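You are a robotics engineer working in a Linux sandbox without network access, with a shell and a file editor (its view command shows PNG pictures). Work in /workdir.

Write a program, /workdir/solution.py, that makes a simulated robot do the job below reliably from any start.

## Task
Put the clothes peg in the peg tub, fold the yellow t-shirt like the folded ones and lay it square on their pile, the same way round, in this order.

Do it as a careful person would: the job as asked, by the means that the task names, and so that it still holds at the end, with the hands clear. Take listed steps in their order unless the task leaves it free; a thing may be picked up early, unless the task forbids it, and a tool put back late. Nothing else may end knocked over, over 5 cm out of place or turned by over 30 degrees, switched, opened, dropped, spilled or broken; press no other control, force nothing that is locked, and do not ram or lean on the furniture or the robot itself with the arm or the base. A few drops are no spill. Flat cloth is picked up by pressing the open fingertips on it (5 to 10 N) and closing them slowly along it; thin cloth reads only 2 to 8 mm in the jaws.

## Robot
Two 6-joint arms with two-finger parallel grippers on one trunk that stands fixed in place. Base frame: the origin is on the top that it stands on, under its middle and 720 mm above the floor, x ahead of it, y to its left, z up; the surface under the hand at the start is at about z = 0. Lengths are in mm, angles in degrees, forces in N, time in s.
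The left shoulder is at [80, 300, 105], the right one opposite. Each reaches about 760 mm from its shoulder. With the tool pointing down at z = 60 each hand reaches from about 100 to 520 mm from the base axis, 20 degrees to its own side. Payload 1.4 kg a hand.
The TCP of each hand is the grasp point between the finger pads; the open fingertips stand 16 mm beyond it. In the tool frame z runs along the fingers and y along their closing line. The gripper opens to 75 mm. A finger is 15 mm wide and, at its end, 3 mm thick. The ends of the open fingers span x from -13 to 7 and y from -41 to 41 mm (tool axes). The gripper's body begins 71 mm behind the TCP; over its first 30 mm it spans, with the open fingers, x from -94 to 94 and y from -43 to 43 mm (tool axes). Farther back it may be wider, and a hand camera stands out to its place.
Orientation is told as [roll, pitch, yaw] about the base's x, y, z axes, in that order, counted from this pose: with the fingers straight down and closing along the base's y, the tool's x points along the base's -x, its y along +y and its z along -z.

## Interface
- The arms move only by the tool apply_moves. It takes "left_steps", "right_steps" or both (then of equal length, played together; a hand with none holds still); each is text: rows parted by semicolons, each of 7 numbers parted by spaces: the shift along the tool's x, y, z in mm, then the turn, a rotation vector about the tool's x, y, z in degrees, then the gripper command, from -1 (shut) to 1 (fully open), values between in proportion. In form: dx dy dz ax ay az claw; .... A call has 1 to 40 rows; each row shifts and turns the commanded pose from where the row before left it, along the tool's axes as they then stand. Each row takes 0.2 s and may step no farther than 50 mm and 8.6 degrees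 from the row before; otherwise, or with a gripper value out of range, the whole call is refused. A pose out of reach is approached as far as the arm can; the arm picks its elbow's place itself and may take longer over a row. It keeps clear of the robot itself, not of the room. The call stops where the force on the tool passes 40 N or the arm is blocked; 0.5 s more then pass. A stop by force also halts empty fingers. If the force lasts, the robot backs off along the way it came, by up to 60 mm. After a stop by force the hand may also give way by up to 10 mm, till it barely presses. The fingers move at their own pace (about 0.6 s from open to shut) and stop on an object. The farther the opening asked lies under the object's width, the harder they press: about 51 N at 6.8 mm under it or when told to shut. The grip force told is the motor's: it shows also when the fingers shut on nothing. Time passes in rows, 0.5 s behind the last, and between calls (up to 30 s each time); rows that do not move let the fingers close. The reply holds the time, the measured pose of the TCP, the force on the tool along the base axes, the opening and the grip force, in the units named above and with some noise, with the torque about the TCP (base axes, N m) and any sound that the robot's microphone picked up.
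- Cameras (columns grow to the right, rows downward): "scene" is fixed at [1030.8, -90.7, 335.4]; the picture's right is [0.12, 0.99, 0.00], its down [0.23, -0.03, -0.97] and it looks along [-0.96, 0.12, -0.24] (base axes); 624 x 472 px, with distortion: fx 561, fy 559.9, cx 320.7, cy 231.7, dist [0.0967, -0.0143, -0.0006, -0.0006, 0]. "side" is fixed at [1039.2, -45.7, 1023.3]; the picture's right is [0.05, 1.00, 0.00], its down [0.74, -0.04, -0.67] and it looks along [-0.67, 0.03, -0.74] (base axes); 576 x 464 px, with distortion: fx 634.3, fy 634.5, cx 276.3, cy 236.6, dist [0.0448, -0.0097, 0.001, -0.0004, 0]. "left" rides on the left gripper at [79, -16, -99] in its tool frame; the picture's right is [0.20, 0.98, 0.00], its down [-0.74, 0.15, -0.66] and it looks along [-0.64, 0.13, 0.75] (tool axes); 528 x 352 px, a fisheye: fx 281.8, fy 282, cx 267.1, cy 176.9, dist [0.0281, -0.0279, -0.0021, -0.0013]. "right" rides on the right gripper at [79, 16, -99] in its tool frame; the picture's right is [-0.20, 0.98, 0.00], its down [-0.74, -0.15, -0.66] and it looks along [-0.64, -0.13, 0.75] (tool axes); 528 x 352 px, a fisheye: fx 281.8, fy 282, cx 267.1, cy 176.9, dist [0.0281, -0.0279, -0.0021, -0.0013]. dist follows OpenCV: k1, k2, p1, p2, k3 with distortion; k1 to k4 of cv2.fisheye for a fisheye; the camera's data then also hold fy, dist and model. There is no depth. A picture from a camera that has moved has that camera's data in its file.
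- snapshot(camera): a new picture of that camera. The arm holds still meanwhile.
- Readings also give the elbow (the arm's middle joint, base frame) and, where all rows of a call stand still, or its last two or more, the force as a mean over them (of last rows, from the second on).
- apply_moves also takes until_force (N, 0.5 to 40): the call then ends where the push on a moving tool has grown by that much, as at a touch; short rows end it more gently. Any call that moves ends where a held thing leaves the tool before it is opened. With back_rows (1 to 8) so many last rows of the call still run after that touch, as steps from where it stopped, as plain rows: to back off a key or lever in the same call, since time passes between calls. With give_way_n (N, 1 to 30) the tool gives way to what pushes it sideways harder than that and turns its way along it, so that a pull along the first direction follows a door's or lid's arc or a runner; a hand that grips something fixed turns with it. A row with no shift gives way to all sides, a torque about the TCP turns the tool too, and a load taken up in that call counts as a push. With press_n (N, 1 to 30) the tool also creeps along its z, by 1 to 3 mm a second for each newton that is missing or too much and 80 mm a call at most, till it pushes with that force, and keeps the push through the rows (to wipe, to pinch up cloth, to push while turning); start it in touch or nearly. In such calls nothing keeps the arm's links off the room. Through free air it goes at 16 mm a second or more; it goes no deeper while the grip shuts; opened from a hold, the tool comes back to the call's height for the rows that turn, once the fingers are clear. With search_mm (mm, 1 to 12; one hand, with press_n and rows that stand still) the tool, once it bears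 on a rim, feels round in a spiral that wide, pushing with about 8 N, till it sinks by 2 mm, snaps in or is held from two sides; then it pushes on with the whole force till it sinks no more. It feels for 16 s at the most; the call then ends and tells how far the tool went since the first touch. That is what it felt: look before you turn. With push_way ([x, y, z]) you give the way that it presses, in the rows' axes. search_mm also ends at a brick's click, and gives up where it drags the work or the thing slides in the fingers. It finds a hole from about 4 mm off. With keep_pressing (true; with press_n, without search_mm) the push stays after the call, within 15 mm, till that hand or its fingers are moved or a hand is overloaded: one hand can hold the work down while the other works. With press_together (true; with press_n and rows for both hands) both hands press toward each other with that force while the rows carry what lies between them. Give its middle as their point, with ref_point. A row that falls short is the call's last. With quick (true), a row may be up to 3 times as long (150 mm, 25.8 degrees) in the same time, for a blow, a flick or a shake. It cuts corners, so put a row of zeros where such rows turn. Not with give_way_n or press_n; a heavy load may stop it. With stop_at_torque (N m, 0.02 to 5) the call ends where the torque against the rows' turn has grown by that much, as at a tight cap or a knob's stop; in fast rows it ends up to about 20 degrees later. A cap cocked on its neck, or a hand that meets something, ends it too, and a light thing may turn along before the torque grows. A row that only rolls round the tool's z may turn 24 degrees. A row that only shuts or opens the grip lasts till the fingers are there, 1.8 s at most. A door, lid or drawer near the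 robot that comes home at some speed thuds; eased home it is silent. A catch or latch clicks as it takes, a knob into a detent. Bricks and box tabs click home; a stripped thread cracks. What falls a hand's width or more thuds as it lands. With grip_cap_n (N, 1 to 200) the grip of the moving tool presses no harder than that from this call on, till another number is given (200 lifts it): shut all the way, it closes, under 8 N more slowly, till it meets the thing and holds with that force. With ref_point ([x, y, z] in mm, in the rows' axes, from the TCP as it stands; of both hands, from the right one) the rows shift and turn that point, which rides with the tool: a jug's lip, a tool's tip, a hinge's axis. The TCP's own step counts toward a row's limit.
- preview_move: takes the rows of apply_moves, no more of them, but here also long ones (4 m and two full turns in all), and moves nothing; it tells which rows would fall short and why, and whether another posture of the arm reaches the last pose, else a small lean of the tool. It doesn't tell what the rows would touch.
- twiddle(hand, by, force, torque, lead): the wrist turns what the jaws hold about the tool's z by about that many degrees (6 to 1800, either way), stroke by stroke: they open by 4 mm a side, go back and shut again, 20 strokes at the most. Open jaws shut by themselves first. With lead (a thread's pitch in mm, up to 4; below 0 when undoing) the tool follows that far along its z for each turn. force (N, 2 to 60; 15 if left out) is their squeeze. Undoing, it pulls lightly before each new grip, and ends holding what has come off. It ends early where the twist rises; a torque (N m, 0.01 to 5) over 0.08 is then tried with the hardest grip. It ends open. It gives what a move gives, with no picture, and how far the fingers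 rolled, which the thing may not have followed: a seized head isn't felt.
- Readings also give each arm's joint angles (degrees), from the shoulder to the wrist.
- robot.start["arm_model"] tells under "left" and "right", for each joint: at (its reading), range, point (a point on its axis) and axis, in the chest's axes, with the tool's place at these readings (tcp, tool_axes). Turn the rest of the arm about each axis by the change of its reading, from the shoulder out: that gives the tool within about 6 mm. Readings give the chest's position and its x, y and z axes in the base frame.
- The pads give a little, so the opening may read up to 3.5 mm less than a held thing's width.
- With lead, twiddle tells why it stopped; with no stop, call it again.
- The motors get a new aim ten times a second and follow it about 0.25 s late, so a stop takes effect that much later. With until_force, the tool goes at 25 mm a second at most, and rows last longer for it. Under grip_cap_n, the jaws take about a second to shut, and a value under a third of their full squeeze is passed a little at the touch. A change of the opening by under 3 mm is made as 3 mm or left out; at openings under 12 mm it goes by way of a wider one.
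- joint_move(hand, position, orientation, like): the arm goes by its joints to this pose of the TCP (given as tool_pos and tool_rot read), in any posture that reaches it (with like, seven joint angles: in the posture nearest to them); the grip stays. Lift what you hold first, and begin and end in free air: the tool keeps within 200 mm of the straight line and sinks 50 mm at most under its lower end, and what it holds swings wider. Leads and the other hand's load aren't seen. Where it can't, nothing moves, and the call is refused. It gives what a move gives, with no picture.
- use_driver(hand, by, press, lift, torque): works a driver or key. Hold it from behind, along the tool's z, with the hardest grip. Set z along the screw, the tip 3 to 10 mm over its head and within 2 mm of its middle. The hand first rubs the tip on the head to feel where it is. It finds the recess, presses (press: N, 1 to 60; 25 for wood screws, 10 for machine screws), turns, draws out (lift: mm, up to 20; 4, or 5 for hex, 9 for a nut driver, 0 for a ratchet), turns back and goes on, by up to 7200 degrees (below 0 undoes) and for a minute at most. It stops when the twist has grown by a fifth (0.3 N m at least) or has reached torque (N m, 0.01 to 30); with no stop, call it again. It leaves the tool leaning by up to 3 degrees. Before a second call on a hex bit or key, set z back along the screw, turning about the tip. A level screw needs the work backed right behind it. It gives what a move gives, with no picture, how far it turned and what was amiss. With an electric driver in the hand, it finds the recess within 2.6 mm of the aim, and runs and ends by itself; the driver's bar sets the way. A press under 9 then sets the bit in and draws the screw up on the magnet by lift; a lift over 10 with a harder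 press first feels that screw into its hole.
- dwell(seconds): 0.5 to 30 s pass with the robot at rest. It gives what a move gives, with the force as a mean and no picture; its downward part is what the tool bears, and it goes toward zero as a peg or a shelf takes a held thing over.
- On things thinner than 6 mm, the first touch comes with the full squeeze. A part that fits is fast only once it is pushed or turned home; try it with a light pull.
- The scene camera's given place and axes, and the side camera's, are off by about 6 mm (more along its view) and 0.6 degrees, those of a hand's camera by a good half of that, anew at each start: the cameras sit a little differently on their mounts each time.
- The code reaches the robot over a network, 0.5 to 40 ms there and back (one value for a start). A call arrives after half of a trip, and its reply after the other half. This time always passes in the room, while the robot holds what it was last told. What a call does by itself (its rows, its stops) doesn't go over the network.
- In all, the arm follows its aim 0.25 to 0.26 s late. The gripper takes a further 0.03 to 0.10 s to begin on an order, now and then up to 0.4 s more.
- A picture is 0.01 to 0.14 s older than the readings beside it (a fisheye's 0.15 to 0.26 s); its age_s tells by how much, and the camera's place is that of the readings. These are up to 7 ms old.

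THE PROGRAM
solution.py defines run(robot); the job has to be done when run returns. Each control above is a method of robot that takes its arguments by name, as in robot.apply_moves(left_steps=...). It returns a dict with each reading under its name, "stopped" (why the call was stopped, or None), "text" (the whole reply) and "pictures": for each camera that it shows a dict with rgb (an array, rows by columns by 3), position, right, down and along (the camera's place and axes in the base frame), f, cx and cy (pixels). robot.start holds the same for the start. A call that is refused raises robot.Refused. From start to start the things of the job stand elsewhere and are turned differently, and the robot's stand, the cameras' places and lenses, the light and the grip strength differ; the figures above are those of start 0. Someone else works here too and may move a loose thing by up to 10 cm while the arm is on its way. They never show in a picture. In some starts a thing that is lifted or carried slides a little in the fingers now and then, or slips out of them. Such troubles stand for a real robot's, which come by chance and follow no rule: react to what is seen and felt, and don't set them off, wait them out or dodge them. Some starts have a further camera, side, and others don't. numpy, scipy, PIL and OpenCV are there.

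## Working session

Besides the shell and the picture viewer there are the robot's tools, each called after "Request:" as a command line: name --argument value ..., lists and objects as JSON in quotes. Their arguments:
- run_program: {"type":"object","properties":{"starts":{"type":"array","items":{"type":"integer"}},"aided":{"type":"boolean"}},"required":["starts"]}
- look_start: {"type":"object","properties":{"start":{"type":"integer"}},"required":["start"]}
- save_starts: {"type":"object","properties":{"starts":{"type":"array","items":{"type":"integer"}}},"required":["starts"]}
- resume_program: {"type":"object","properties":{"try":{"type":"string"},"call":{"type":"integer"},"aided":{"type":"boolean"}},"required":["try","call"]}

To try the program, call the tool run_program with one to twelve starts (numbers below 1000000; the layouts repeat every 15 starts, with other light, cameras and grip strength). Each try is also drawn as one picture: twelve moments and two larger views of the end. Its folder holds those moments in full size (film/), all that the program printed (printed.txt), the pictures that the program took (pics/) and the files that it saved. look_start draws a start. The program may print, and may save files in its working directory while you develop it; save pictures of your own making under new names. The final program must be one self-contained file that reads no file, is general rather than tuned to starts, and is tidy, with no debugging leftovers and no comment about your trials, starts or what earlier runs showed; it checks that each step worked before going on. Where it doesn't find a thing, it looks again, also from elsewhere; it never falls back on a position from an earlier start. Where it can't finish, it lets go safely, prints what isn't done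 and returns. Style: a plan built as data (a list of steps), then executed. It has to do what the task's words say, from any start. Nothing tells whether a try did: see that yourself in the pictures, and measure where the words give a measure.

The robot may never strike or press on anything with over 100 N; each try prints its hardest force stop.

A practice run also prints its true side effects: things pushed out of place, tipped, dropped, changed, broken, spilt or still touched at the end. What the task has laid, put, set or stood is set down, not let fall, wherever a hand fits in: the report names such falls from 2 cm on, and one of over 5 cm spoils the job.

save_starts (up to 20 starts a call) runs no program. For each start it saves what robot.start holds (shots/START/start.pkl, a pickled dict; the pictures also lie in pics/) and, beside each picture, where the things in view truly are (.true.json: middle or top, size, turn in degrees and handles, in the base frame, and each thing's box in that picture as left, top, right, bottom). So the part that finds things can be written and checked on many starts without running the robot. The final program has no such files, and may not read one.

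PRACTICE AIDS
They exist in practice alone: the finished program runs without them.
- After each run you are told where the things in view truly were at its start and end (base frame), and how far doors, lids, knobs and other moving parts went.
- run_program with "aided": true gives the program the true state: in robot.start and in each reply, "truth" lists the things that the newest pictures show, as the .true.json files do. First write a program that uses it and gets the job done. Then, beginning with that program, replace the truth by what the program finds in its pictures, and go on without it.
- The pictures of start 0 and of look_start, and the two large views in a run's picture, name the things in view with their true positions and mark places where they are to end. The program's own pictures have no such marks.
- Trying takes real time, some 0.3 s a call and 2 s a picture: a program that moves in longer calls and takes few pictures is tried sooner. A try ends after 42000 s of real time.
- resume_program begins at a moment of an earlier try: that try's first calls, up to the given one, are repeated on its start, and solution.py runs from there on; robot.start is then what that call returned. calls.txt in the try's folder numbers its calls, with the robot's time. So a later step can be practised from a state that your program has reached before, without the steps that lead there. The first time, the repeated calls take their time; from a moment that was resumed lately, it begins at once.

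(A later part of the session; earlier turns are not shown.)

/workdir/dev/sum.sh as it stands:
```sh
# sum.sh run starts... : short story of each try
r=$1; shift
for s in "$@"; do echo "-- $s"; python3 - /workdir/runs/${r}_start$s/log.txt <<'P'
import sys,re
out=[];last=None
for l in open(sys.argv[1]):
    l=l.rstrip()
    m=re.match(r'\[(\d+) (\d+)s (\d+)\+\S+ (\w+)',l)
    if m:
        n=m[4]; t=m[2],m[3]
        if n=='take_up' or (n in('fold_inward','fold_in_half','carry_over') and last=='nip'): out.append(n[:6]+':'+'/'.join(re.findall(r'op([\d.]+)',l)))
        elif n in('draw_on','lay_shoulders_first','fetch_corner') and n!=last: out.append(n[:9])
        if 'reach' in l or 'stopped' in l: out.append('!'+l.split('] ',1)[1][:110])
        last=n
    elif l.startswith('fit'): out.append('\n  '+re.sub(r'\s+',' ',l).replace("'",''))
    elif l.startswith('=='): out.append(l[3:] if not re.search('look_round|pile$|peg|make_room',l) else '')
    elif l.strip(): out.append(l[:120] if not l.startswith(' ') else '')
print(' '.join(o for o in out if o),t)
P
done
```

```bash
cd /workdir; bash dev/sum.sh 045 124 125 126 128 129 130 132 133 | cut -c1-200; ls runs/045_start120 runs/045_start120/pics | head -80
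```

```text
-- 124
spread_shirt 
  fit face 1 hem None take_u:2.2 take_u:3.4 span 553 draw_on 
  fit face -1 hem ([500,31], -176, 331) dragged 110 take_u:2.9/1.8 span 322 draw_on !draw_on left hand out of reach, approached as far as the arm can: row 19 (row 19: the arm would meet the other RECO
  fit face 1 hem ([205,5], -1, 342) take_u:3.9 take_u:2.8 span 517 draw_on 
  fit face 1 hem ([351,-124], 142, 306) dragged 110 take_u:2.8/1.5 span 410 draw_on !turn_in_corners left hand out of reach, approached as far as the arm can: row 1 (row 1: the arm would meet the RECO
  fit face -1 hem ([543,25], 175, 323) FAILED Traceback (most recent call last): SystemError: enough ('2150', '209')
-- 125
spread_shirt 
  fit face 1 hem None take_u:2.2 take_u:1.9 span 542 draw_on 
  fit face -1 hem ([448,50], -171, 328) dragged 25 take_u:2.6/2.2 span 314 draw_on !draw_on left hand out of reach, approached as far as the arm can: row 1 (row 1: the arm would meet the other a RECOV
  fit face 1 hem ([198,-5], -1, 322) take_u:2.6 take_u:2.6 span 584 draw_on 
  fit face 1 hem None take_u:2.9 take_u:5.1 span 541 draw_on 
  fit face 1 hem None FAILED Traceback (most recent call last): SystemError: enough ('2089', '207')
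-- 126
spread_shirt 
  fit face 1 hem None take_u:2.7 take_u:2.3 span 539 draw_on 
  fit face -1 hem ([496,4], -179, 344) dragged 110 take_u:2.7/1.9 span 323 draw_on !draw_on left hand out of reach, approached as far as the arm can: row 1 (row 1: the arm would meet the other a RECOV
  fit face 1 hem ([505,-130], 161, 297) take_u:3.8 take_u:1.9 span 447 take_u:2.3 span 534 draw_on 
  fit face 1 hem None take_u:2.7 take_u:3.0 span 548 draw_on 
  fit face 1 hem None FAILED Traceback (most recent call last): SystemError: enough ('2452', '236')
-- 128
spread_shirt 
  fit face 1 hem None take_u:1.8 take_u:2.1 span 544 draw_on 
  fit face -1 hem ([480,62], -175, 338) dragged 25 take_u:2.4/2.1 span 314 draw_on !draw_on left hand out of reach, approached as far as the arm can: row 1 (row 1: the arm would meet the other a RECOV
  fit face 1 hem ([195,1], -3, 334) take_u:2.1 take_u:3.3 span 479 draw_on 
  fit face 1 hem None take_u:3.0 take_u:3.9 span 584 draw_on 
  fit face 1 hem None FAILED Traceback (most recent call last): SystemError: enough ('2245', '215')
-- 129
spread_shirt 
  fit face 1 hem None take_u:2.3 take_u:3.1 span 527 draw_on 
  fit face -1 hem ([453,54], -176, 313) dragged 110 take_u:2.4/2.6 span 311 draw_on !draw_on left hand out of reach, approached as far as the arm can: row 1 (row 1: the arm would meet the other a RECO
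  fit face 1 hem None take_u:3.5 take_u:2.8 span 474 draw_on 
  fit face 1 hem None take_u:2.1 take_u:3.0 span 536 draw_on 
  fit face 1 hem None FAILED Traceback (most recent call last): SystemError: enough ('2203', '205')
-- 130
spread_shirt 
  fit face 1 hem None take_u:2.1 take_u:3.1 span 509 draw_on 
  fit face 1 hem ([336,87], -172, 337) dragged 25 take_u:2.1/2.3 span 330 draw_on !draw_on stopped in row 20 (left hand): the arm was blocked (arm near the other arm); the commanded pose is now RECOVE
-- 132
spread_shirt 
  fit face 1 hem None take_u:2.2 take_u:2.0 span 545 draw_on 
  fit face -1 hem ([477,23], -180, 334) dragged 110 take_u:2.4/1.8 span 333 draw_on !draw_on left hand out of reach, approached as far as the arm can: row 20 (row 20: the arm would meet the other RECO
  fit face 1 hem ([205,3], -2, 330) take_u:4.0 take_u:2.0 span 485 draw_on 
  fit face 1 hem None take_u:3.6 take_u:3.6 span 569 draw_on 
  fit face 1 hem None FAILED Traceback (most recent call last): SystemError: enough ('2224', '211')
-- 133
spread_shirt 
  fit face 1 hem None take_u:2.2 take_u:2.5 span 522 draw_on 
  fit face -1 hem ([427,74], -165, 348) dragged 25 take_u:2.9/1.8 span 336 draw_on !draw_on left hand out of reach, approached as far as the arm can: row 19 (row 19: the arm would meet the other RECOV
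  fit face 1 hem ([93,-18], 4, 305) take_u:5.8 take_u:2.5 span 564 draw_on 
  fit face 1 hem None take_u:2.9 take_u:2.5 span 574 draw_on 
  fit face 1 hem None FAILED Traceback (most recent call last): SystemError: enough ('2190', '213')
runs/045_start120:
calls.txt
film
film.png
log.txt
pics
printed.txt
rec.pkl
solution.py
state_025_look_round.pkl
state_034_find_the_pile.pkl
state_055_put_peg_in_tub.pkl
state_066_make_room.pkl
state_097_ends.pkl

runs/045_start120/pics:
000_left.json
000_left.png
000_right.json
000_right.png
000_scene.json
000_scene.png
000_side.json
000_side.png
003_left.json
003_left.png
004_right.json
004_right.png
007_left.json
007_left.png
008_right.json
008_right.png
010_left.json
010_left.png
011_right.json
011_right.png
013_left.json
013_left.png
014_right.json
014_right.png
017_left.json
017_left.png
018_right.json
018_right.png
020_left.json
020_left.png
021_right.json
021_right.png
023_left.json
023_left.png
024_right.json
024_right.png
027_left.json
027_left.png
028_right.json
028_right.png
031_left.json
031_left.png
033_left.json
033_left.png
036_left.json
036_left.png
038_left.json
038_left.png
043_right.json
043_right.png
045_right.json
045_right.png
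048_right.json
048_right.png
055_right.json
055_right.png
057_right.json
057_right.png
063_right.json
063_right.png
064_right.json
064_right.png
066_right.json
066_right.png
```

```bash
cd /workdir; cat dev/src/f_job.py dev/src/h_fold.py dev/src/i_pile.py; cat dev/pick.py
```

```text
# ---------------------------------------------------------------- the job

SIDE = dict(left=1, right=-1)
# Joint readings, alike for both arms.
LOOK = np.array([-15, -12, 93, 74, 31, 78.0])
ASIDE = np.array([-40, -20, 70, 70, 90, 0.0])
SURVEY = ([-4, 13, 39, 36, 34, -103], [20, 28, 30, 80, 94, -107], [17, 10, 79, 83, 99, -88], [60, -29, 120, 72, 146, -109],
          [52, -36, 84, 59, 124, 110], [-55, -32, 74, 82, 91, 106], [-4, 30, 65, 81, 49, 96], LOOK)
FAST = dict(quick=True, speed=500)
BRISK = dict(quick=True, speed=300)
HELD, FIRM = 0.25, 1.75  # mm between the jaws that tell of cloth, and of a whole ridge of it


@dataclass
class Kind:
    """How a loose thing is told in the pictures."""
    name: str
    find: object
    colour: tuple
    level: float


PEG = Kind("clothes peg", find_peg, RED, PEG_HEIGHT / 2)
TUB = Kind("peg tub", find_tub, GREEN, TUB_HEIGHT)


@dataclass
class Nip:
    """A pinch at an edge: one finger stands on the cloth, the other sweeps the edge up to it."""
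    edge: np.ndarray
    inward: float
    heading: float  # of the ridge between the jaws, at right angles to `inward`
    depth: float = 26.0
    thick: float = 3.0
    z: float = 0.0

    @property
    def opening(self):
        return self.depth + 14


class Robot:
    """What the hands can do, and what they have seen."""

    def __init__(self, robot):
        self.hands = Hands(robot)
        self.table = self.pile = self.tub_home = None
        self.middle = 0.0  # y of the line on which the shirt is folded

    def go(self, holding=(), **options):
        """Moves the hands named in the options; those in `holding` have to hold cloth after it."""
        ways = {hand: options.pop(hand) for hand in HANDS if hand in options}
        if not self.hands.move(ways, **options):
            raise Trouble(f"a move was cut short ({self.hands.reading['stopped'] or 'out of reach'})")
        if options.get("fine") and not options.get("touching"):
            for hand, listed in ways.items():
                if self.hands.tip(hand)[2] > listed[-1].tip[2] + 12:
                    raise Trouble(f"something is in the way of the {hand} hand")
        for hand in holding:
            if self.hands.opening(hand) < HELD:
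                raise Trouble(f"the {hand} hand holds no cloth")

    def go_both(self, pairs, **options):
        self.go(**dict(zip(HANDS, zip(*pairs))), **options)

    def view(self, hand, spot, height, offset=(0.0, 0.0), **more):
        joints = self.hands.vantage(hand, spot, height, self.table, offset)
        self.go(**{hand: [Way(joints=joints, **more)]}, rest=1, **FAST)
        return self.hands.picture(hand)

    def overlook(self, hands=HANDS):
        turned = {hand: LOOK - [SIDE[hand] * self.middle / 6, 0, 0, 0, 0, 0] for hand in hands}
        self.go(**{hand: [Way(joints=turned[hand], opening=OPEN)] for hand in hands}, rest=1, **FAST)
        return [self.hands.picture(hand) for hand in hands]

    def cloth(self, hands=HANDS, z=3.0):
        return Cloth(self.overlook(hands), self.table, self.pile, z)

    def clearance(self, xy):
        """How much room the tub and the pile leave to the fingers."""
        return np.minimum(self.tub.outside(xy), self.pile.outside(xy) + 10)

    def stance(self, hand, nip):
        """The heading, tilt and lean for a nip that the arm reaches with its elbow well bent."""
        arm, side = self.hands.arms[hand], np.sign(wrap(nip.inward - nip.heading))
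        turned, tilt, off = (a.ravel() for a in np.meshgrid(np.r_[-60:61:5.0], np.r_[-20:56:2.5], np.r_[-6:25:3.0]))
        lean = bearing([nip.opening, nip.thick]) + off
        tools = tool_axes(nip.heading + turned, tilt, side * lean)
        cost = np.abs(turned) + turned ** 2 / 40 + 0.4 * np.abs(tilt) + np.maximum(2.5 * off, -4 * off)
        for z in nip.z, nip.z + 70:
            joints, margin = arm.inverse(at_height(nip.edge, z) - tools @ TIP, tools)
            cost += 30 * np.maximum(MARGIN + 2 - margin, 0) + 4 * np.maximum(42 - joints[:, 2] - arm.crook, 0)
        best = cost.argmin()
        return nip.heading + turned[best], tilt[best], side * lean[best], cost[best]

    def nip(self, force=7.0, **nips):
        """Takes hold of the cloth's edge with one hand or both; gives each hand's heading and tilt."""
        if any(self.clearance(nip.edge) < 35 for nip in nips.values()):
            raise Trouble("the cloth lies too close to the tub or the pile")
        stances = {hand: self.stance(hand, nip)[:3] for hand, nip in nips.items()}

        def ways(*stages):
            listed = {}
            for hand, nip in nips.items():
                tool = tool_axes(*stances[hand])
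                inward = unit(stances[hand][0] + 90 * np.sign(wrap(nip.inward - nip.heading)))
                listed[hand] = []
                for z, opening, more in stages:
                    opening = nip.opening if opening is None else opening
                    xy = nip.edge + inward * (nip.depth - opening / 2 - 2)
                    listed[hand].append(Way(at_height(xy, nip.z + z + dip(tool, opening)), tool, opening, **more))
            return listed

        self.go(**ways((120, None, {}), (75, None, {})), **FAST)
        self.go(**ways((38, None, {})))
        for z in -1, -4, -7:
            self.go(**ways((15, None, {})), fine=True)
            self.go(**ways((z + 2, None, dict(press=force - 1, rows=2)), (z, 12, dict(press=force, rows=3)),
                           (z - 1, 4, dict(press=force))), fine=True, touching=True)
            nips = {hand: replace(nip, edge=nip.edge + 12 * unit(nip.inward))
                    for hand, nip in nips.items() if self.hands.opening(hand) < (FIRM if z > -7 else HELD)}
            if not nips:
                return {hand: stance[:2] for hand, stance in stances.items()}
            self.go(**{hand: [self.hands.shifted(hand, [0, 0, 6], opening=30, rows=2), listed[0]]
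                       for hand, listed in ways((35, None, {})).items()}, speed=150)
        raise Trouble(f"the {min(nips)} hand caught no cloth")

    def let_go(self, hands=HANDS, away=(0.0, 0.0), opening=32.0, up=90.0):
        self.go(**{hand: [Way(opening=opening), self.hands.shifted(hand, at_height(np.multiply(away, [1, SIDE[hand]]), up))]
                   for hand in hands}, **BRISK)

    def recover(self, trouble):
        """Sets down over the table whatever the hands still hold, and lets go."""
        print(f"Trying again: {trouble}.")
        hands, ways = self.hands, {}
        for hand in HANDS:
            tip = hands.tip(hand)
            if HELD < hands.opening(hand) < 30 and tip[2] > 45:
                xy = np.array([np.clip(tip[0], 240, 360), np.clip(tip[1], self.middle - 200, self.middle + 200)])
                ways[hand] = [hands.aloft(hand, xy, z, 0) for z in (max(tip[2], 120), 45)]
        if ways:
            hands.move(ways, **BRISK)
        for hand in HANDS:
            up = max(0, 130 - hands.tip(hand)[2])
            hands.move({hand: [Way(opening=max(45, hands.opening(hand))), hands.shifted(hand, [0, 0, up])]}, grip_cap_n=200)


def look_round(job):
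    """Checks the arms against their cameras and finds the table."""
    hands, pictures = job.hands, []
    job.go(**{hand: [hands.shifted(hand, [0, 0, 130])] for hand in HANDS})
    for joints in SURVEY:
        job.go(left=[Way(joints=joints)], right=[Way(joints=joints)], rest=2, **FAST)
        pictures += [hands.picture(hand) for hand in HANDS]
    calibrate(hands.arms, pictures)
    job.table = find_table(pictures)
    job.pictures = pictures


def look_at_pile(job, rough):
    """The top of the pile, if a closer look shows a rectangle there."""
    spot = at_height(rough.middle, rough.top)
    pictures = [job.view("left", spot, 380, offset) for offset in ((90, -150), (0, 0))]
    calibrate(job.hands.arms, job.pictures + pictures)
    for pile, fill in find_piles(pictures, job.table, level_of(pictures, rough)):
        if fill > 0.8 and norm(pile.middle - rough.middle) < 130:
            return pile
    return None


def find_the_pile(job):
    for rough, _ in find_piles(job.pictures, job.table, 40.0):
        job.pile = look_at_pile(job, rough)
        if job.pile:
            job.middle = next((y for y in np.r_[0:-200:-10.0] if job.pile.outside(POINTS + [90, y]).min() > 20), -200.0)
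            job.go(left=[Way(joints=LOOK)], **FAST)
            return
    raise Trouble("the pile of folded t-shirts isn't to be seen")


def spot(job, kind, rough):
    """Looks at a thing from above, first where it is thought to be, then over the rest of the table."""
    spots = [] if rough is None else [(rough.middle, 280)]
    for xy, height in spots + [((300, y), 450) for y in (-200, -400, 0)]:
        found = kind.find([job.view("right", at_height(xy, 0), height)], job.table)
        if found and norm(found.middle - xy) > 45:
            found = kind.find([job.view("right", at_height(found.middle, 0), 280)], job.table)
        if found:
            return found
    raise Trouble(f"the {kind.name} isn't to be seen")


def hover(job, kind, thing, ways):
    """Brings the right hand over a thing, and follows it if it has been moved meanwhile; gives its place."""
    for _ in range(4):
        job.go(right=ways(thing), rest=1, **FAST)
        if lies_in(job.hands.picture("right"), job.table, thing, kind.colour, kind.level):
            return thing
        thing = spot(job, kind, thing)
    raise Trouble(f"the {kind.name} isn't where it was seen")


def handy(job, hand, xy, heading, period):
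    """The heading, of those that are as good, that suits the wrist best."""
    azimuth = job.hands.arms[hand].azimuth(xy)
    return azimuth + wrap(heading - azimuth, period)


def in_tub(peg, tub):
    return peg is not None and tub.outside(peg.middle) < -15


def put_peg_in_tub(job):
    hands = job.hands

    def over(box, period, z, opening=None):
        tool = tool_axes(handy(job, "right", box.middle, box.heading, period))
        tool = hands.arms["right"].within_reach(at_height(box.middle, 60), tool)[1]
        return Way(at_height(box.middle, z + dip(tool, 45)), tool, opening)

    job.go(right=[Way(opening=OPEN)], grip_cap_n=200)
    tub = spot(job, TUB, find_tub(job.pictures, job.table))
    peg = spot(job, PEG, find_peg(job.pictures, job.table))
    if not in_tub(peg, tub):
        peg = hover(job, PEG, peg, lambda peg: [over(peg, 180, z, 60) for z in (130, 65)])
        job.go(right=[over(peg, 180, 35)])
        job.go(right=[over(peg, 180, 3)], fine=True, speed=120)
        job.go(right=[Way(opening=0)], grip_cap_n=15, touching=True)
        job.go(right=[hands.shifted("right", [0, 0, 110])])
        tub = hover(job, TUB, spot(job, TUB, tub), lambda tub: [over(tub, 90, 120)])
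        if hands.opening("right") < 4:
            raise Trouble("the clothes peg isn't in the hand")
        job.go(right=[over(tub, 90, 75)])
        job.go(right=[over(tub, 90, 8)], fine=True, speed=120)
        job.go(right=[Way(opening=42), over(tub, 90, 110), Way(opening=OPEN)], grip_cap_n=200)
    check_peg(job, tub)


def check_peg(job, tub):
    job.tub = spot(job, TUB, tub)
    if not in_tub(find_peg([job.hands.picture("right")], job.table), job.tub):
        raise Trouble("the clothes peg isn't in the tub")


def carry_tub(job, goal):
    """Carries the tub by a wall, and sets it down on a goal."""
    hands, hand, tub = job.hands, "right", job.tub
    goal, arm = goal.facing(tub.heading), hands.arms[hand]

    def grip(box, wall, flip, z, **more):
        return way(box.middle + (tub.size.mean() / 2 - 2) * unit(box.heading + wall), z, box.heading + wall + flip, **more)

    def ease(choice):
        ways = [grip(box, *choice, 45) for box in (tub, goal)]
        joints, margin = arm.inverse(np.array([w.tip - w.tool @ TIP for w in ways]), np.array([w.tool for w in ways]))
        return min(margin.min(), 25) - np.abs(joints[:, 5]).max() / 20

    choice = max(((wall, flip) for wall in (0, 90, 180, 270) for flip in (90, -90)), key=ease)
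    tub = hover(job, TUB, tub, lambda found: [grip(found.facing(tub.heading), *choice, 125, opening=36)]).facing(tub.heading)
    job.go(**{hand: [grip(tub, *choice, 75)]})
    job.go(**{hand: [grip(tub, *choice, 28)]}, fine=True, speed=120)
    job.go(**{hand: [Way(opening=0)]}, grip_cap_n=25, touching=True)
    if hands.opening(hand) < HELD:
        raise Trouble("the peg tub isn't in the hand")
    job.go(**{hand: [grip(tub, *choice, 42), grip(goal, *choice, 42)]}, speed=150)
    job.go(**{hand: [grip(goal, *choice, 27)]}, speed=80, fine=True, touching=True)
    job.go(**{hand: [Way(opening=30), grip(goal, *choice, 130), Way(opening=OPEN)]}, grip_cap_n=200)
    check_peg(job, goal)
    if norm(job.tub.middle - goal.middle) > 20 or abs(wrap(job.tub.heading - goal.heading, 90)) > 15:
        raise Trouble("the peg tub doesn't stand where it should")


def make_room(job):
    """Sets the tub aside, in the table's front right corner."""
    corner = replace(job.table, middle=job.table.corners(-62)[1])
    job.tub_home = job.tub_home or job.tub
    if norm(job.tub.middle - corner.middle) > 25:
        carry_tub(job, corner)


def put_tub_back(job):
    job.tub = spot(job, TUB, job.tub)
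    if norm(job.tub.middle - job.tub_home.middle) > 15 or abs(wrap(job.tub.heading - job.tub_home.heading, 90)) > 10:
        carry_tub(job, job.tub_home)


# ---------------------------------------------------------------- folding

CREASE = 103.0  # from the shirt's middle line to the creases along it
HALF = 240.0  # from the hem to the crease across the shirt


def follow(job, z=3.0):
    """Looks at the shirt, and shifts its frame to where the hem now lies."""
    cloth, frame = job.cloth(z=z), job.shirt
    hem = np.median([frame.local(cloth.crossing(frame.point(HALF, out), frame.heading + 180))[0] for out in (-50, 0, 50)])
    job.shirt = replace(frame, middle=frame.point(hem, 0))
    return cloth


def collar_end(job, cloth):
    """How far along the shirt's frame the collar lies, on the table or over its edge."""
    along, across = job.shirt.local(cloth.rim).T
    last = along[np.abs(across) < 80].max()
    return last if last < table_end(job, job.shirt) - 8 else max(last, LENGTH)


def side_nips(job, cloth, down, *sizes):
    """Nips at both sides of the shirt, so far down it, or else as far as the table reaches."""
    frame = job.shirt
    middle = frame.point(min(down, table_end(job, frame) - 20), 0)
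    return {hand: Nip(cloth.crossing(middle, frame.heading + side * 90), frame.heading - side * 90, frame.heading, *sizes)
            for hand, side in SIDE.items()}


def fold_inward(job, nips, shift, under, wipe):
    """Takes edges over the creases and a little way down the shirt, and wipes them off on a thickness of cloth."""
    hands, frame = job.hands, job.shirt
    stances = job.nip(**nips)
    starts = {hand: frame.local(hands.tip(hand)) for hand in nips}

    def at(hand, angle, z, arch=0.0, beyond=0.0, **more):
        (heading, tilt), (down, out), side = stances[hand], starts[hand], SIDE[hand]
        radius, share, mirrored = side * out - CREASE, angle / 180, 2 * frame.heading - heading
        xy = frame.point(down + shift * (1 - unit(angle)[0]) / 2, side * (CREASE + radius * unit(angle)[0]))
        tool = tool_axes(heading + (mirrored - heading) * share, tilt, side * 22 * share * (wipe > 0))
        z += arch * radius + under * share + dip(tool, 8)
        return Way(at_height(xy + beyond * unit(mirrored - side * 90), z), tool, **more)

    job.go(**{hand: [at(hand, 45, 8, 0.55), at(hand, 90, 8, 0.8), at(hand, 135, 8, 0.55), at(hand, 180, 12)] for hand in nips},
           holding=nips, quick=True, speed=160)
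    job.go(**{hand: [at(hand, 180, 7), at(hand, 180, 7, 0, wipe / 10, opening=14 if wipe else 24), at(hand, 180, 9, 0, wipe),
                     at(hand, 180, 70, 0, 1.4 * wipe)] for hand in nips}, fine=True, speed=150)


def fold_sleeves(job):
    for hand, side in SIDE.items():
        cloth, frame = follow(job), job.shirt
        along, out = (frame.local(cloth.rim) * [1, side]).T
        widest = out[along > 270].max()
        far_out = np.flatnonzero((along > 270) & (out > widest - max(0.37 * (widest - HALF_WIDTH), 6)))
        edge = cloth.rim[far_out[np.abs(along[far_out] - 315).argmin()]]
        inward = frame.heading - side * np.clip(-side * wrap(bearing(cloth.around(edge, 60) - edge) - frame.heading), 60, 125)
        shift = min(8, LENGTH - 140 - frame.local(edge)[0])
        fold_inward(job, {hand: Nip(edge, inward, inward + side * 90)}, shift, 9, 40)


def fold_in_half(job):
    """Both hands draw the shirt out by its shoulders, and take them over to the hem."""
    cloth, frame = follow(job, 8), job.shirt
    crease = HALF + np.clip(min(275, front(job) - 150) - frame.point(HALF / 2, 0)[0], 45, 100)
    last = collar_end(job, cloth)
    job.nip(**side_nips(job, cloth, last - 62, 33, 9))
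    tips = np.array([frame.local(job.hands.tip(hand)) for hand in HANDS])
    down = tips[:, 0].mean()
    radius, half = LENGTH - HALF - (last - down), max(np.ptp(tips[:, 1]) / 2 + 6, 72)

    def pair(angle, z, lean, roll, tilt=0.0, wider=0.0, beyond=0.0):
        along = crease + radius * unit(angle)[0] + 12 * angle / 180 - beyond
        middle = tips[:, 1].mean() * (1 - angle / 180)
        return tuple(way(frame.point(along, middle + side * (half + wider)), z, frame.heading, tilt, -side * lean, side * roll)
                     for side in (1, -1))

    arc = [pair(angle, 18 + share * radius, *turned) for angle, share, *turned in (
        (8, 0.1, 22, 8, 35), (50, 0.62, 42, 50, 25), (95, 0.85, 42, 95, 15), (130, 0.62, 40, 122, 5), (160, 0.26, 38, 143))]
    job.go_both([pair(8, 30, 15, 4, 22, beyond=crease + radius - down - 15), arc[0]], holding=HANDS, speed=150)
    job.go_both([*arc[1:], pair(180, 24, 36, 152)], holding=HANDS, quick=True, speed=170)
    job.go_both([(Way(opening=22),) * 2, pair(180, 32, 34, 150, 0, 22), pair(180, 75, 30, 140, 0, 40),
                 pair(180, 150, 15, 110, 10, 60, -40)], quick=True, speed=200)


# ---------------------------------------------------------------- on to the pile

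PACK_HEIGHT = 14.0
TRAIL = 190.0  # a dragged pack swings into line within about this distance


def find_pack(job):
    """The folded shirt's silhouette and its rectangle."""
    cloth = job.cloth(z=PACK_HEIGHT)
    return cloth, cloth.rectangle(0)


def course(job, pack, along, bend):
    """The way of the hand that draws the pack by a point of its left edge, and the pack's places as it trails."""
    grip, share = np.array([along, pack.size[1] / 2 - 25]), np.linspace(0, 1, 25)[:, None]
    start, end = pack.point(*grip), job.pile.point(*grip)
    path, places = start + (end - start) * share + 4 * share * (1 - share) * [bend, 0], [pack]
    for step, point in zip(np.diff(path, axis=0), path[1:]):
        swing = unit(bearing(step) - places[-1].heading - bearing(grip))[1] * norm(step) / TRAIL
        place = replace(pack, heading=places[-1].heading + np.degrees(swing))
        places.append(replace(place, middle=point - grip @ place.axes))
    return path, places


def lay_on_pile(job, high=55, speed=130):
    """The left hand draws the folded shirt up on to the pile, in the way that makes it arrive square."""
    hands, pile, hand = job.hands, job.pile, "left"
    cloth, pack = find_pack(job)

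    def cost(along, bend):
        places = course(job, pack, along, bend)[1]
        gap = min(place.outside(hands.arms[hand].base) for place in places)
        return abs(places[-1].heading - pile.heading) + max(55 - gap, 0) / 2 + (along / 25) ** 2 + (bend / 50) ** 2

    along, bend = min(((along, bend) for along in np.r_[-60:61:4.0] for bend in np.r_[-60:101:10.0]), key=lambda pair: cost(*pair))
    job.go(right=[Way(joints=ASIDE)], **FAST)
    job.nip(8.0, **{hand: Nip(cloth.crossing(pack.point(along, 0), pack.heading + 90), pack.heading - 90, pack.heading, 42, PACK_HEIGHT)})
    path, places = course(job, pack, along, bend)
    off = pack.local(hands.tip(hand)) - pack.local(path[0])
    top, wipe = pile.top + 7, np.clip(-job.table.outside(path[-1]) - 35, 10, 45)

    def at(index, z, beyond=0.0, **more):
        place = places[index] if index + 1 < len(path) else pile
        return way(path[index] + (off + [0, beyond]) @ place.axes, z, place.heading, 0, -20, **more)

    def height(index):
        return np.interp(norm(path[-1] - path[index]), [0, 110, 190, 270, 400], [top + 24, top + 0.72 * high, top + high, top + high - 10, 45])

    job.go(**{hand: [at(index, height(index)) for index in range(3, 25, 3)]}, holding=[hand], speed=speed)
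    job.go(**{hand: [at(24, top + 18), at(24, top + 18, 5, opening=20), at(24, top + 19, wipe), at(24, top + 90, wipe)]}, fine=True, speed=150)
# pick.py run start:index ... : orthos of the index-th overlook ; env X window, R res, C columns
exec(open('/workdir/dev/off.py').read())
run=sys.argv[1]; ims=[]; res=float(os.environ.get('R',1.4)); C=int(os.environ.get('C',3))
X=[int(v) for v in os.environ.get('X','30,600,-300,340').split(',')]
for a in sys.argv[2:]:
    s,*ks=a.split(':'); d=f'{run}_start{s}'; P=load(d)
    G=[g for g in groups_of(P)[int(os.environ.get('SKIP',8)):] if len(g)==2 and {p.hand for p in g}=={'left','right'}]
    for k in ks:
        if not -len(G)<=int(k)<len(G): continue
        im=ortho(G[int(k)],*X,res=res,z=float(os.environ.get('Z',3))); cv2.putText(im,f'{s}:{k}',(5,18),0,.6,(255,255,255),2); ims.append(im)
while len(ims)%C: ims.append(ims[0]*0)
cv2.imwrite('/workdir/view/a.png',np.vstack([np.hstack(ims[i:i+C]) for i in range(0,len(ims),C)]))
```

```bash
cd /workdir; grep -n "draw_on\|RECOVER" runs/045_start120/log.txt | cut -c1-420 | head; grep -n "draw_on\|RECOVER" runs/045_start125/log.txt | cut -c1-420 | head -5; R=1.75 C=4 python3 dev/pick.py 045 120:2 121:2 121:4 124:2 125:2 126:2 128:2 129:2 132:2 133:2 124:4 122:2
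```

```text
65:[92 829s 117+4.6] draw_on |l [248,280,16]e[4,-4,2] h0 t2 lv-2 F[-2,-1,2] op4.4 |r [246,-225,17]e[1,9,3] h-0 t2 lv2 F[0,2,2] op2.2
80:[108 1076s 136+4.0] draw_on stopped in row 18 (left hand): the arm was blocked (arm near the other arm); the commanded pose is now the measured one |l [166,148,77]e[79,-14,63] h-133 t3 lv3 F[0,2,0] op2.9 |r [167,-146,81]e[79,17,67] h133 t4 lv-4 F[0,-2,-1] op1.8
81:RECOVER a move was cut short (stopped in row 18 (left hand): the arm was blocked (arm near the other arm); the commanded pose is now the measured one)
109:[138 1761s 175+4.6] draw_on |l [247,288,15]e[2,-7,1] h0 t2 lv-2 F[-5,-4,-1] op3.2 |r [248,-236,18]e[4,10,4] h0 t3 lv2 F[-2,1,1] op3.8
140:[172 2308s 217+4.6] draw_on |l [247,297,18]e[2,-7,4] h0 t2 lv-2 F[-5,-2,-1] op5.4 |r [246,-246,18]e[1,8,4] h0 t2 lv2 F[-4,-1,0] op2.5
64:[89 795s 108+4.7] draw_on |l [244,291,14]e[-1,-4,0] h0 t2 lv-2 F[0,-2,3] op1.6 |r [248,-241,16]e[3,5,2] h0 t2 lv2 F[-4,1,-1] op2.2
83:[110 1126s 132+4.5] draw_on left hand out of reach, approached as far as the arm can: row 1 (row 1: the arm would meet the other arm; short by 24.0 mm and 7.0 degrees) right hand out of reach, approached as far as the arm can: row 1 (row 1: the arm would meet the other arm; short by 22.0 mm and 6.0 degrees) stopped in row 1 (left hand): the arm was blocked (arm near the other arm); the commanded pose is now the me
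84:RECOVER a move was cut short (stopped in row 1 (left hand): the arm was blocked (arm near the other arm); the commanded pose is now the measured one)
112:[140 1644s 170+4.7] draw_on |l [245,309,15]e[0,-8,1] h0 t2 lv-2 F[-4,-1,0] op2.6 |r [247,-263,17]e[2,4,3] h0 t2 lv2 F[0,1,0] op2.9
137:[168 2050s 204+4.6] draw_on |l [247,290,19]e[1,-5,5] h0 t2 lv-2 F[2,-3,2] op5.1 |r [246,-241,13]e[1,5,-1] h-0 t2 lv2 F[2,2,2] op2.9
```

View /workdir/view/a.png

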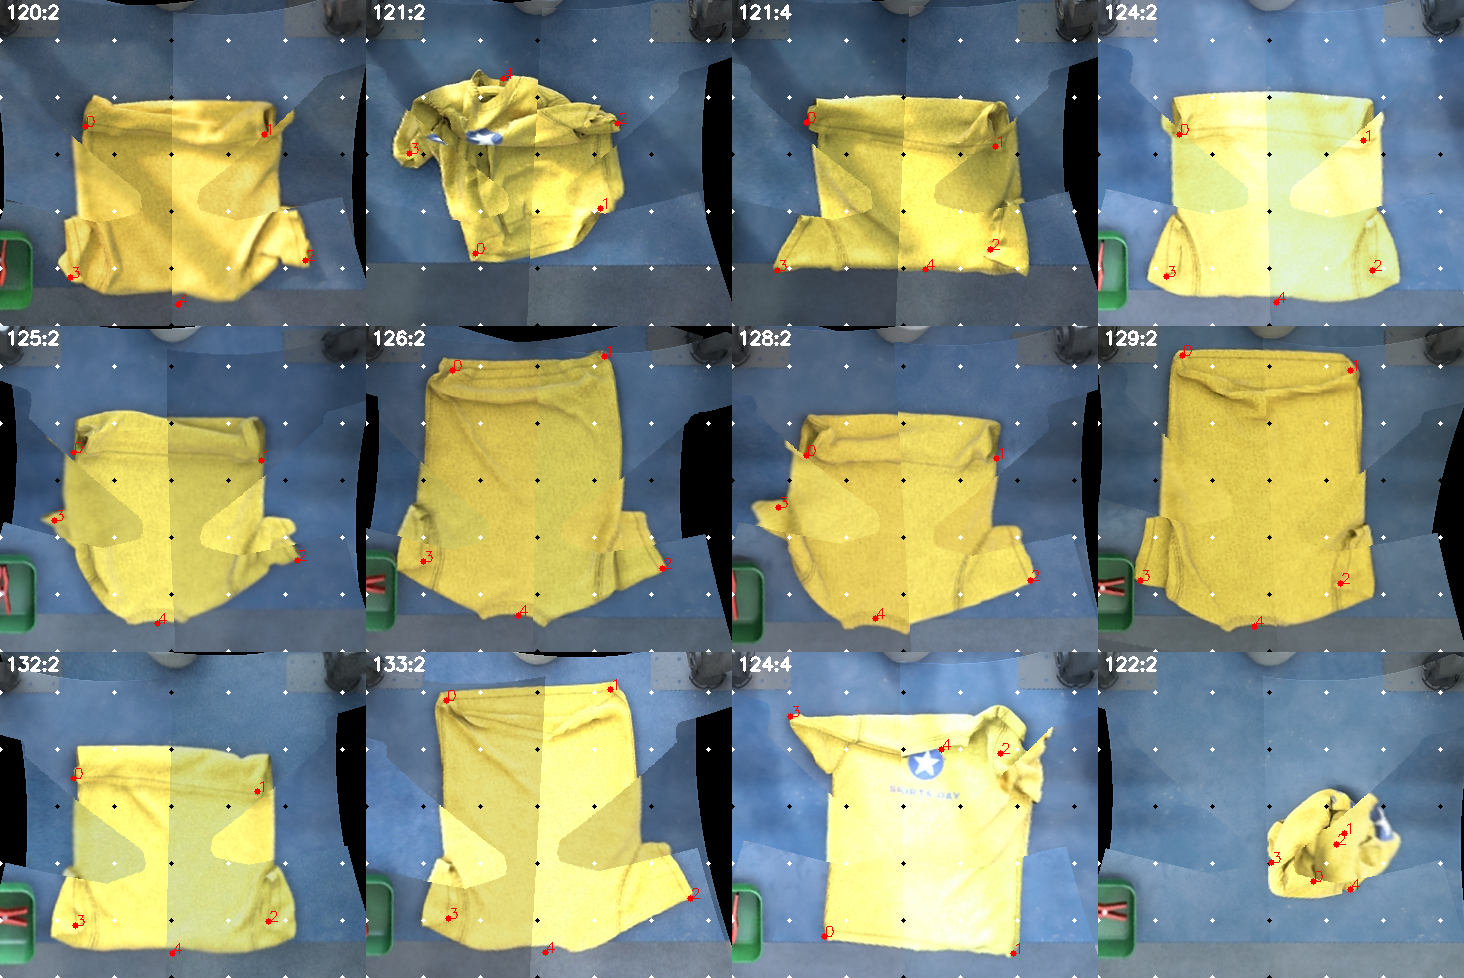

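```bash
cd /workdir; cat runs/*/log.txt runs/*/printed.txt 2>/dev/null | grep -o "would meet[a-z ]*\|arm near[a-z ]*" | sort | uniq -c; for s in 121 124 125 126 128 129 130 132 133; do grep "draw_on.*blocked\|turn_in.*blocked" runs/045_start$s/log.txt | sed 's/.*\(short by [^)]*\)).*stopped/\1 stopped/; s/the commanded pose is now the measured one//' | cut -c1-300; done; cat dev/x0.py; sed -n 1,300p dev/src/a_geo.py
```

```text
     57 arm near the other arm
      4 arm near the robot
     60 would meet the other arm
    190 would meet the robot
short by 11.0 mm and 2.0 degrees stopped in row 19 (left hand): the arm was blocked (arm near the other arm);  |l [142,142,76]e[72,-11,62] h-134 t3 lv3 F[-1,1,-1] op1.5 |r [144,-146,75]e[74,8,61] h134 t3 lv-3 F[-1,-2,-1] op1.8
short by 24.0 mm and 8.0 degrees stopped in row 20 (left hand): the arm was blocked (arm near the other arm);  |l [164,158,49]e[50,-12,35] h-134 t3 lv-3 F[-1,0,0] op2.0 |r [168,-158,52]e[54,13,38] h134 t3 lv3 F[1,0,0] op2.0
short by 11.0 mm and 3.0 degrees stopped in row 19 (left hand): the arm was blocked (arm near the other arm);  |l [166,150,72]e[90,-11,58] h-133 t5 lv5 F[0,0,0] op2.8 |r [164,-149,73]e[88,12,59] h133 t5 lv-5 F[0,0,0] op1.8
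short by 20.0 mm and 5.0 degrees stopped in row 1 (left hand): the arm was blocked (arm near the other arm);  |l [181,119,91]e[-10,118,69] h-155 t6 lv-2 F[1,0,0] op2.6 |r [182,-114,95]e[-9,-112,73] h156 t6 lv2 F[0,1,0] op1.6
short by 22.0 mm and 6.0 degrees stopped in row 1 (left hand): the arm was blocked (arm near the other arm);  |l [124,151,54]e[54,-7,40] h-133 t9 lv-8 F[1,0,0] op2.6 |r [122,-152,56]e[52,5,42] h132 t11 lv10 F[0,0,0] op1.9
short by 16.0 mm and 8.0 degrees stopped in row 1 (left hand): the arm was blocked (forearm on the other arm);  |l [122,168,48]e[43,7,34] h-133 t13 lv-12 F[1,0,0] op2.3 |r [123,-160,35]e[44,1,21] h131 t18 lv16 F[2,1,0] op1.9
short by 22.0 mm and 6.0 degrees stopped in row 1 (left hand): the arm was blocked (arm near the other arm);  |l [121,150,51]e[51,-7,37] h-133 t8 lv-7 F[0,0,-1] op2.4 |r [113,-146,47]e[43,11,33] h134 t8 lv7 F[0,0,0] op2.1
short by 17.0 mm and 5.0 degrees stopped in row 1 (left hand): the arm was blocked (arm near the other arm);  |l [122,144,42]e[52,-11,28] h-133 t6 lv-6 F[0,0,0] op2.5 |r [112,-147,39]e[42,8,25] h134 t6 lv6 F[0,0,0] op2.6
[104 1129s 128+4.5] draw_on stopped in row 20 (left hand): the arm was blocked (arm near the other arm);  |l [148,154,49]e[52,-11,35] h-135 t4 lv-4 F[-1,0,1] op2.1 |r [150,-154,50]e[53,11,36] h134 t4 lv3 F[0,1,0] op2.3
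short by 24.0 mm and 9.0 degrees stopped in row 20 (left hand): the arm was blocked (arm near the other arm);  |l [166,152,52]e[64,-15,38] h-133 t2 lv-2 F[0,0,0] op2.4 |r [167,-153,52]e[65,14,38] h134 t3 lv3 F[0,0,0] op1.6
short by 22.0 mm and 8.0 degrees stopped in row 20 (right hand): the arm was blocked;  |l [135,165,39]e[28,-2,25] h-133 t14 lv-13 F[0,-1,1] op2.9 |r [134,-162,31]e[27,6,17] h133 t15 lv14 F[1,0,0] op1.4
def probe(job):
    H=job.hands; h='right'
    job.go(right=[H.shifted(h,[0,0,100]),way((150,-130),140,60,opening=40)],**FAST)
    p0,R0=H.command[h]
    def ok(w,h=h):
        p0,R0=H.command[h]; tcp=w.tip-w.tool@TIP
        if H.arms[h].inverse(tcp,w.tool)[1]<1: return 'x'
        row=np.r_[R0.T@(tcp-p0),np.degrees(rotation_vector(R0.T@w.tool)),0]
        t=H.robot.preview_move(**{h+'_steps':' '.join(f'{v:.2f}' for v in row)})['text']
        if not SEEN.get(t[:25]): SEEN[t[:25]]=1; say(t[:300])
        return '#' if 'meet' in t else '-' if 'short' in t and 'no row' not in t.lower() else '.'
    for xy in (72,-140),(72,-160),(72,-180),(95,-165),(95,-185),(95,-205),(124,-184),(124,-215):
        az=H.arms[h].azimuth(xy); say(xy,round(H.arms[h].radius(xy)),round(az))
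        for sw in -20,-10,0,10,20:
            say('  swing',sw,''.join(ok(Way(at_height(xy,8),swung(tool_axes(hd),az,sw))) for hd in range(-30,196,15)))
SEEN={}
"""Put the clothes peg in its tub, then fold the yellow t-shirt and lay it on the pile."""
import re
from dataclasses import dataclass, replace
from itertools import permutations

import cv2
import numpy as np
from scipy import ndimage, optimize
from scipy.spatial import cKDTree
from scipy.spatial.transform import Rotation

HANDS = ("left", "right")
DOWN = np.diag([-1.0, 1.0, -1.0])  # tool axes with the fingers down, closing along y
TIP = np.array([-3.0, 0.0, 16.0])  # middle of the fingertips in the tool frame
OPEN = 75.0
BEHIND = -70.0  # the elbows stay ahead of this
MARGIN = 3.0  # degrees that the joints keep from their limits


class Trouble(Exception):
    """A step did not work."""


# ---------------------------------------------------------------- geometry

def unit(degrees):
    return np.array([np.cos(np.radians(degrees)), np.sin(np.radians(degrees))])


def bearing(v):
    return float(np.degrees(np.arctan2(v[1], v[0])))


def wrap(degrees, period=360.0):
    return (degrees + period / 2) % period - period / 2


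def norm(v):
    return float(np.linalg.norm(v))


def turn(axis, degrees):
    return Rotation.from_rotvec(np.radians(degrees) * np.asarray(axis, float)).as_matrix()


def turn_z(degrees):
    return turn([0, 0, 1], degrees)


def rotation_vector(matrix):
    return Rotation.from_matrix(matrix).as_rotvec()


def cross_matrix(v):
    return np.cross(np.eye(3), np.asarray(v)[..., None, :])


def at_height(xy, z):
    return np.array([xy[0], xy[1], z], float)


def tool_axes(heading, tilt=0.0, lean=0.0, roll=0.0):
    """Jaws that close across `heading`, their fingers swung toward it by `tilt` and to its left by `lean`."""
    angles = np.stack(np.broadcast_arrays(heading, -np.asarray(tilt), lean), -1)
    return Rotation.from_euler("ZYX", angles, degrees=True).as_matrix() @ DOWN @ turn_z(roll)


def dip(tool, opening):
    """How far the lowest corner of the fingertips lies under their middle."""
    return 7 * abs(tool[2, 0]) + (opening / 2 + 2) * abs(tool[2, 1])


def swung(tool, toward, degrees):
    """The tool with its fingers swung toward a bearing."""
    return turn(at_height(unit(toward - 90), 0), degrees) @ tool


@dataclass
class Box:
    """A rectangle on a level; its first size runs along its heading."""
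    middle: np.ndarray
    heading: float
    size: np.ndarray
    top: float = 0.0

    @property
    def axes(self):
        return np.array([unit(self.heading), unit(self.heading + 90)])

    def point(self, along, across):
        return self.middle + np.stack(np.broadcast_arrays(along, across), -1) @ self.axes

    def local(self, xy):
        return (np.asarray(xy)[..., :2] - self.middle) @ self.axes.T

    def corners(self, grow=0.0):
        return self.point(*(np.array([[-1, -1], [1, -1], [1, 1], [-1, 1]]) * (self.size / 2 + grow)).T)

    def outside(self, xy):
        """How far points lie outside; below zero they are inside."""
        beyond = np.abs(self.local(xy)) - self.size / 2
        return np.linalg.norm(np.maximum(beyond, 0), axis=-1) + np.minimum(beyond.max(-1), 0)

    def facing(self, heading, period=90):
        """The same rectangle, with the heading nearest to the given one."""
        turned = heading + wrap(self.heading - heading, period)
        swapped = round((turned - self.heading) / 90) % 2
        return replace(self, heading=turned, size=self.size[::-1] if swapped else self.size)

    @classmethod
    def round(cls, points, top=0.0):
        """The smallest rectangle round some points, headed along its longer side."""
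        middle, size, heading = cv2.minAreaRect(np.float32(points))
        box = cls(np.array(middle), heading, np.array(size), top)
        return box.facing(heading + 90 * (size[1] > size[0]))


class Picture:
    """A picture with its camera's place, axes and lens."""

    def __init__(self, data):
        self.rgb = np.asarray(data["rgb"])
        self.position = np.array(data["position"], float)
        self.axes = np.array([data["right"], data["down"], data["along"]], float)
        self.focal = np.array([data["f"], data.get("fy", data["f"])])
        self.centre = np.array([data["cx"], data["cy"]])
        self.dist = np.r_[data.get("dist", []), np.zeros(5)][:4]

    def correct(self, error):
        self.position = self.position + error[:3]
        self.axes = self.axes @ Rotation.from_rotvec(error[3:]).as_matrix().T

    def stretch(self, angle):
        return 1 + np.polyval(np.r_[self.dist[::-1], 0], angle * angle)

    def project(self, points):
        d = (np.asarray(points, float) - self.position) @ self.axes.T
        radius = np.hypot(d[..., 0], d[..., 1]) + 1e-9
        angle = np.arctan2(radius, d[..., 2])
        pixels = d[..., :2] * (angle * self.stretch(angle) / radius)[..., None] * self.focal + self.centre
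        pixels[angle > 1.08] = -100
        return pixels

    def rays(self, pixels):
        xy = (np.asarray(pixels, float) - self.centre) / self.focal
        radius = angle = np.linalg.norm(xy, axis=-1) + 1e-9
        for _ in range(8):
            angle = radius / self.stretch(angle)
        local = np.concatenate([xy * (np.sin(angle) / radius)[..., None], np.cos(angle)[..., None]], -1)
        return local @ self.axes

    def on_level(self, pixels, z):
        rays = self.rays(pixels)
        return (self.position + rays * ((z - self.position[2]) / rays[..., 2:]))[..., :2]


# ---------------------------------------------------------------- the arms

class Arm:
    """Kinematics of one arm, and the error between its readings and its true pose."""

    # Spread of the errors: joint zeros, joint sag, base shift and lean, camera mount.
    SPREAD = np.r_[0.01, 0.012, 0.015, 0.04, 0.04, 0.04, 0.0015, 0.001, 0.005, 0.008,
                   4.0, 2.5, 4.0, 0.007, 0.015, 4.0, 4.0, 4.0, 0.004, 0.004, 0.004]
    STIFFNESS = 1000 * np.array([100, 100, 100, 28, 15, 15])  # N mm per radian
    USUAL = np.r_[0, 0.005, 0, 0.012, 0, 0, 0.002, 0.0004, 0.009, 0.02, 0, 0, 0, 0, -0.012, np.zeros(6)]

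    def __init__(self, model, chest):
        used = [i for i, axis in enumerate(model["axis"]) if norm(axis) > 0.5]
        self.used = used
        self.at = np.array(model["at"])[used]
        self.range = np.array(model["range"])[used]
        self.points = np.array(model["point"])[used] + chest
        self.axes = np.array([np.array(model["axis"][i]) / norm(model["axis"][i]) for i in used])
        self.tcp = np.array(model["tcp"]) + chest
        self.tool = Rotation.from_matrix(np.array(model["tool_axes"]).T).as_matrix()
        self.base = self.points[0, :2]
        self.sign = np.sign(self.axes[0, 2])
        shoulder, elbow, wrist, swivel, roll = self.points[1:]
        centre = roll + self.axes[5] * ((swivel - roll) @ self.axes[5])
        self.shoulder = np.array([norm(shoulder[:2] - self.base), shoulder[2]])
        self.links = norm(elbow - shoulder), norm(wrist - elbow), norm(centre - wrist)
        self.crook = np.degrees(np.arccos((wrist - elbow)[2] / self.links[1])) - self.at[1] - self.at[2]
        self.hand = self.tool.T @ (self.tcp - centre)
        self.roll_sign = np.sign(self.axes[5] @ self.tool[:, 2])
        self.errors = self.USUAL.copy()
        # The maker's setting cancels the errors' shift, though not their turn, in the middle of the working space.
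        self.cancelled = np.zeros((6, len(self.SPREAD)))
        middle = at_height(self.base + [300, 0], 60)
        usual = self.error_basis(self.inverse(middle, DOWN)[0], middle, False)
        self.cancelled[[0, 2]] = usual[[0, 2]]
        self.cancelled[:, 10:13] = 0

    def azimuth(self, xy):
        return bearing(np.asarray(xy)[:2] - self.base)

    def radius(self, xy):
        return norm(np.asarray(xy)[:2] - self.base)

    def forward(self, joints):
        """TCP, tool axes, joint points and joint axes at these readings."""
        rotation, shift, points, axes = np.eye(3), np.zeros(3), [], []
        for point, axis, angle in zip(self.points, self.axes, np.asarray(joints) - self.at):
            points.append(rotation @ point + shift)
            axes.append(rotation @ axis)
            step = turn(axis, angle)
            shift = rotation @ (point - step @ point) + shift
            rotation = rotation @ step
        return rotation @ self.tcp + shift, rotation @ self.tool, np.array(points), np.array(axes)

    def inverse(self, tcp, tool):
        """Joint readings for poses, and by how many degrees they keep in range, and the arm off the wall and itself."""
        centre = tcp - tool @ self.hand - at_height(self.base, 0)
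        azimuth = np.arctan2(centre[..., 1], centre[..., 0])
        cos, sin = np.cos(azimuth)[..., None], np.sin(azimuth)[..., None]
        out, left, up = tool[..., 0, :] * cos + tool[..., 1, :] * sin, tool[..., 1, :] * cos - tool[..., 0, :] * sin, tool[..., 2, :]
        pitch = np.arctan2(out[..., 2], up[..., 2]) % (2 * np.pi)
        level = out * np.cos(pitch)[..., None] - up * np.sin(pitch)[..., None]
        roll = np.arctan2(-level[..., 1], level[..., 0])
        upper, fore, wrist = self.links
        reach = np.hypot(centre[..., 0], centre[..., 1]) - wrist * np.sin(pitch) - self.shoulder[0]
        rise = centre[..., 2] - wrist * np.cos(pitch) - self.shoulder[1]
        cosine = (reach ** 2 + rise ** 2 - upper ** 2 - fore ** 2) / (2 * upper * fore)
        bend = np.arccos(np.clip(cosine, -1, 1))
        lift = np.arctan2(reach, rise) - np.arctan2(fore * np.sin(bend), upper + fore * np.cos(bend))
        elbow = self.base[0] + (self.shoulder[0] + upper * np.sin(lift)) * np.cos(azimuth)
        joints = np.stack([self.sign * azimuth, lift, bend, pitch - lift - bend,
                           -self.sign * np.arcsin(np.clip(left[..., 2], -1, 1)), self.sign * roll], -1)
        joints = np.degrees(joints) + [0, 0, -self.crook, self.crook, 90, 0]
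        margin = np.minimum(joints - self.range[:, 0], self.range[:, 1] - joints).min(-1)
        body = np.linalg.norm((tcp - 62 * tool[..., 2])[..., :2] - self.base, axis=-1)
        return joints, np.min([margin, 200 * (0.995 - cosine), (elbow - BEHIND) / 4, 115 - np.degrees(abs(azimuth)),
                               (np.hypot(centre[..., 0], centre[..., 1]) - 45) / 4, (body - 153) / 4], 0)

    def yielding(self, joints, point, force):
        """How far the soft joints let a point on the tool shift and turn under a force."""
        _, _, points, axes = self.forward(joints)
        shifts = np.cross(axes, point - points)
        angles = shifts @ force / self.STIFFNESS
        return np.r_[angles @ shifts, angles @ axes]

    def error_basis(self, joints, point, camera):
        """How each error shifts and turns a point that rides on the tool."""
        tcp, tool, points, axes = self.forward(joints)
        by_joint = np.vstack([np.cross(axes, point - points).T, axes.T])
        parts = [(points[1] + points[2]) / 2, (points[2] + points[3]) / 2, *points[3:], tcp - 90 * tool[:, 2]]
        weights = np.array([10, 7, 3.5, 3.5, 3.5, 6]) / 1000
        torques = [sum(w * np.cross(part - points[j], [0, 0, -1]) @ axes[j]
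                       for w, part, link in zip(weights, parts, (1, 2, 2, 3, 4, 5)) if link >= j)
                   for j in range(1, 5)]
        by_base = np.block([[np.eye(3), -cross_matrix(point - at_height(self.base, 0))], [np.zeros((3, 3)), np.eye(3)]])
        by_mount = np.kron(np.eye(2), tool) * camera
        by_sag = by_joint[:, 1:5] * (np.array(torques) - [5, 5, 0.5, 0])
        return np.hstack([by_joint, by_sag, by_base[:, :5], by_mount]) - self.cancelled

    def error(self, joints, point, camera=False):
        return self.error_basis(joints, point, camera) @ self.errors

    def true_pose(self, tcp, tool):
        error = self.error(self.inverse(tcp, tool)[0], tcp)
        return tcp + error[:3], Rotation.from_rotvec(error[3:]).as_matrix() @ tool

    def read_pose(self, tcp, tool):
        """What the readings show when the tool truly has this pose."""
        pose = tcp, tool
        for _ in range(2):
            error = self.error(self.inverse(*pose)[0], pose[0])
            pose = tcp - error[:3], Rotation.from_rotvec(-error[3:]).as_matrix() @ tool
        return pose

    def within_reach(self, tcp, tool):
        """The pose, rolled, leaned and if need be shifted outward or inward no more than the joints ask for."""
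        roll = self.inverse(tcp, tool)[0][5]
        tool = tool @ turn_z(self.roll_sign * (np.clip(roll, *(self.range[5] + [MARGIN + 1, -MARGIN - 1])) - roll))
        if self.inverse(tcp, tool)[1] > MARGIN:
            return tcp, tool
        outward = at_height(unit(self.azimuth(tcp)), 0)
        leans = np.r_[-60:61:2.0]
        tools = Rotation.from_rotvec(np.radians(leans)[:, None] * np.cross(outward, [0, 0, 1])).as_matrix() @ tool
        for shifts in np.zeros(1), np.r_[-150:250:5.0]:
            places = tcp + shifts[:, None, None] * outward
            margins = self.inverse(places, np.broadcast_to(tools, (len(shifts), *tools.shape)))[1]
            cost = np.abs(leans) + 5 * np.abs(shifts)[:, None] + 1000 * np.maximum(MARGIN - margins, 0)
            if margins.max() > MARGIN:
                break
        shift, lean = np.unravel_index(cost.argmin(), cost.shape)
        return places[shift, 0], tools[lean]

    def blend(self, start, end, share):
        """A pose part of the way along a straight line, turned as the wrist can follow."""
        def split(tcp, tool):
            local = turn_z(-self.azimuth(tcp)) @ tool
            axis = np.cross([0, 0, -1], local[:, 2])
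            swing = axis * np.arctan2(norm(axis), -local[2, 2]) / (norm(axis) + 1e-12)
            rest = Rotation.from_rotvec(-swing).as_matrix() @ local @ DOWN
            return np.r_[swing, bearing(rest[:, 0])]
        tcp = start[0] + (end[0] - start[0]) * share
        mix = split(*start) * (1 - share) + split(*end) * share
        tool = turn_z(self.azimuth(tcp)) @ Rotation.from_rotvec(mix[:3]).as_matrix() @ turn_z(mix[3]) @ DOWN
        return self.within_reach(tcp, tool)
```

```bash
cd /workdir; R=2.3 C=5 python3 dev/pick.py 045 123:0:1:2:3:4 122:0:1:3:4 130:1 120:0:1:3:4 121:1 125:1:3:4 128:1:3
```

```text
(no output)
```

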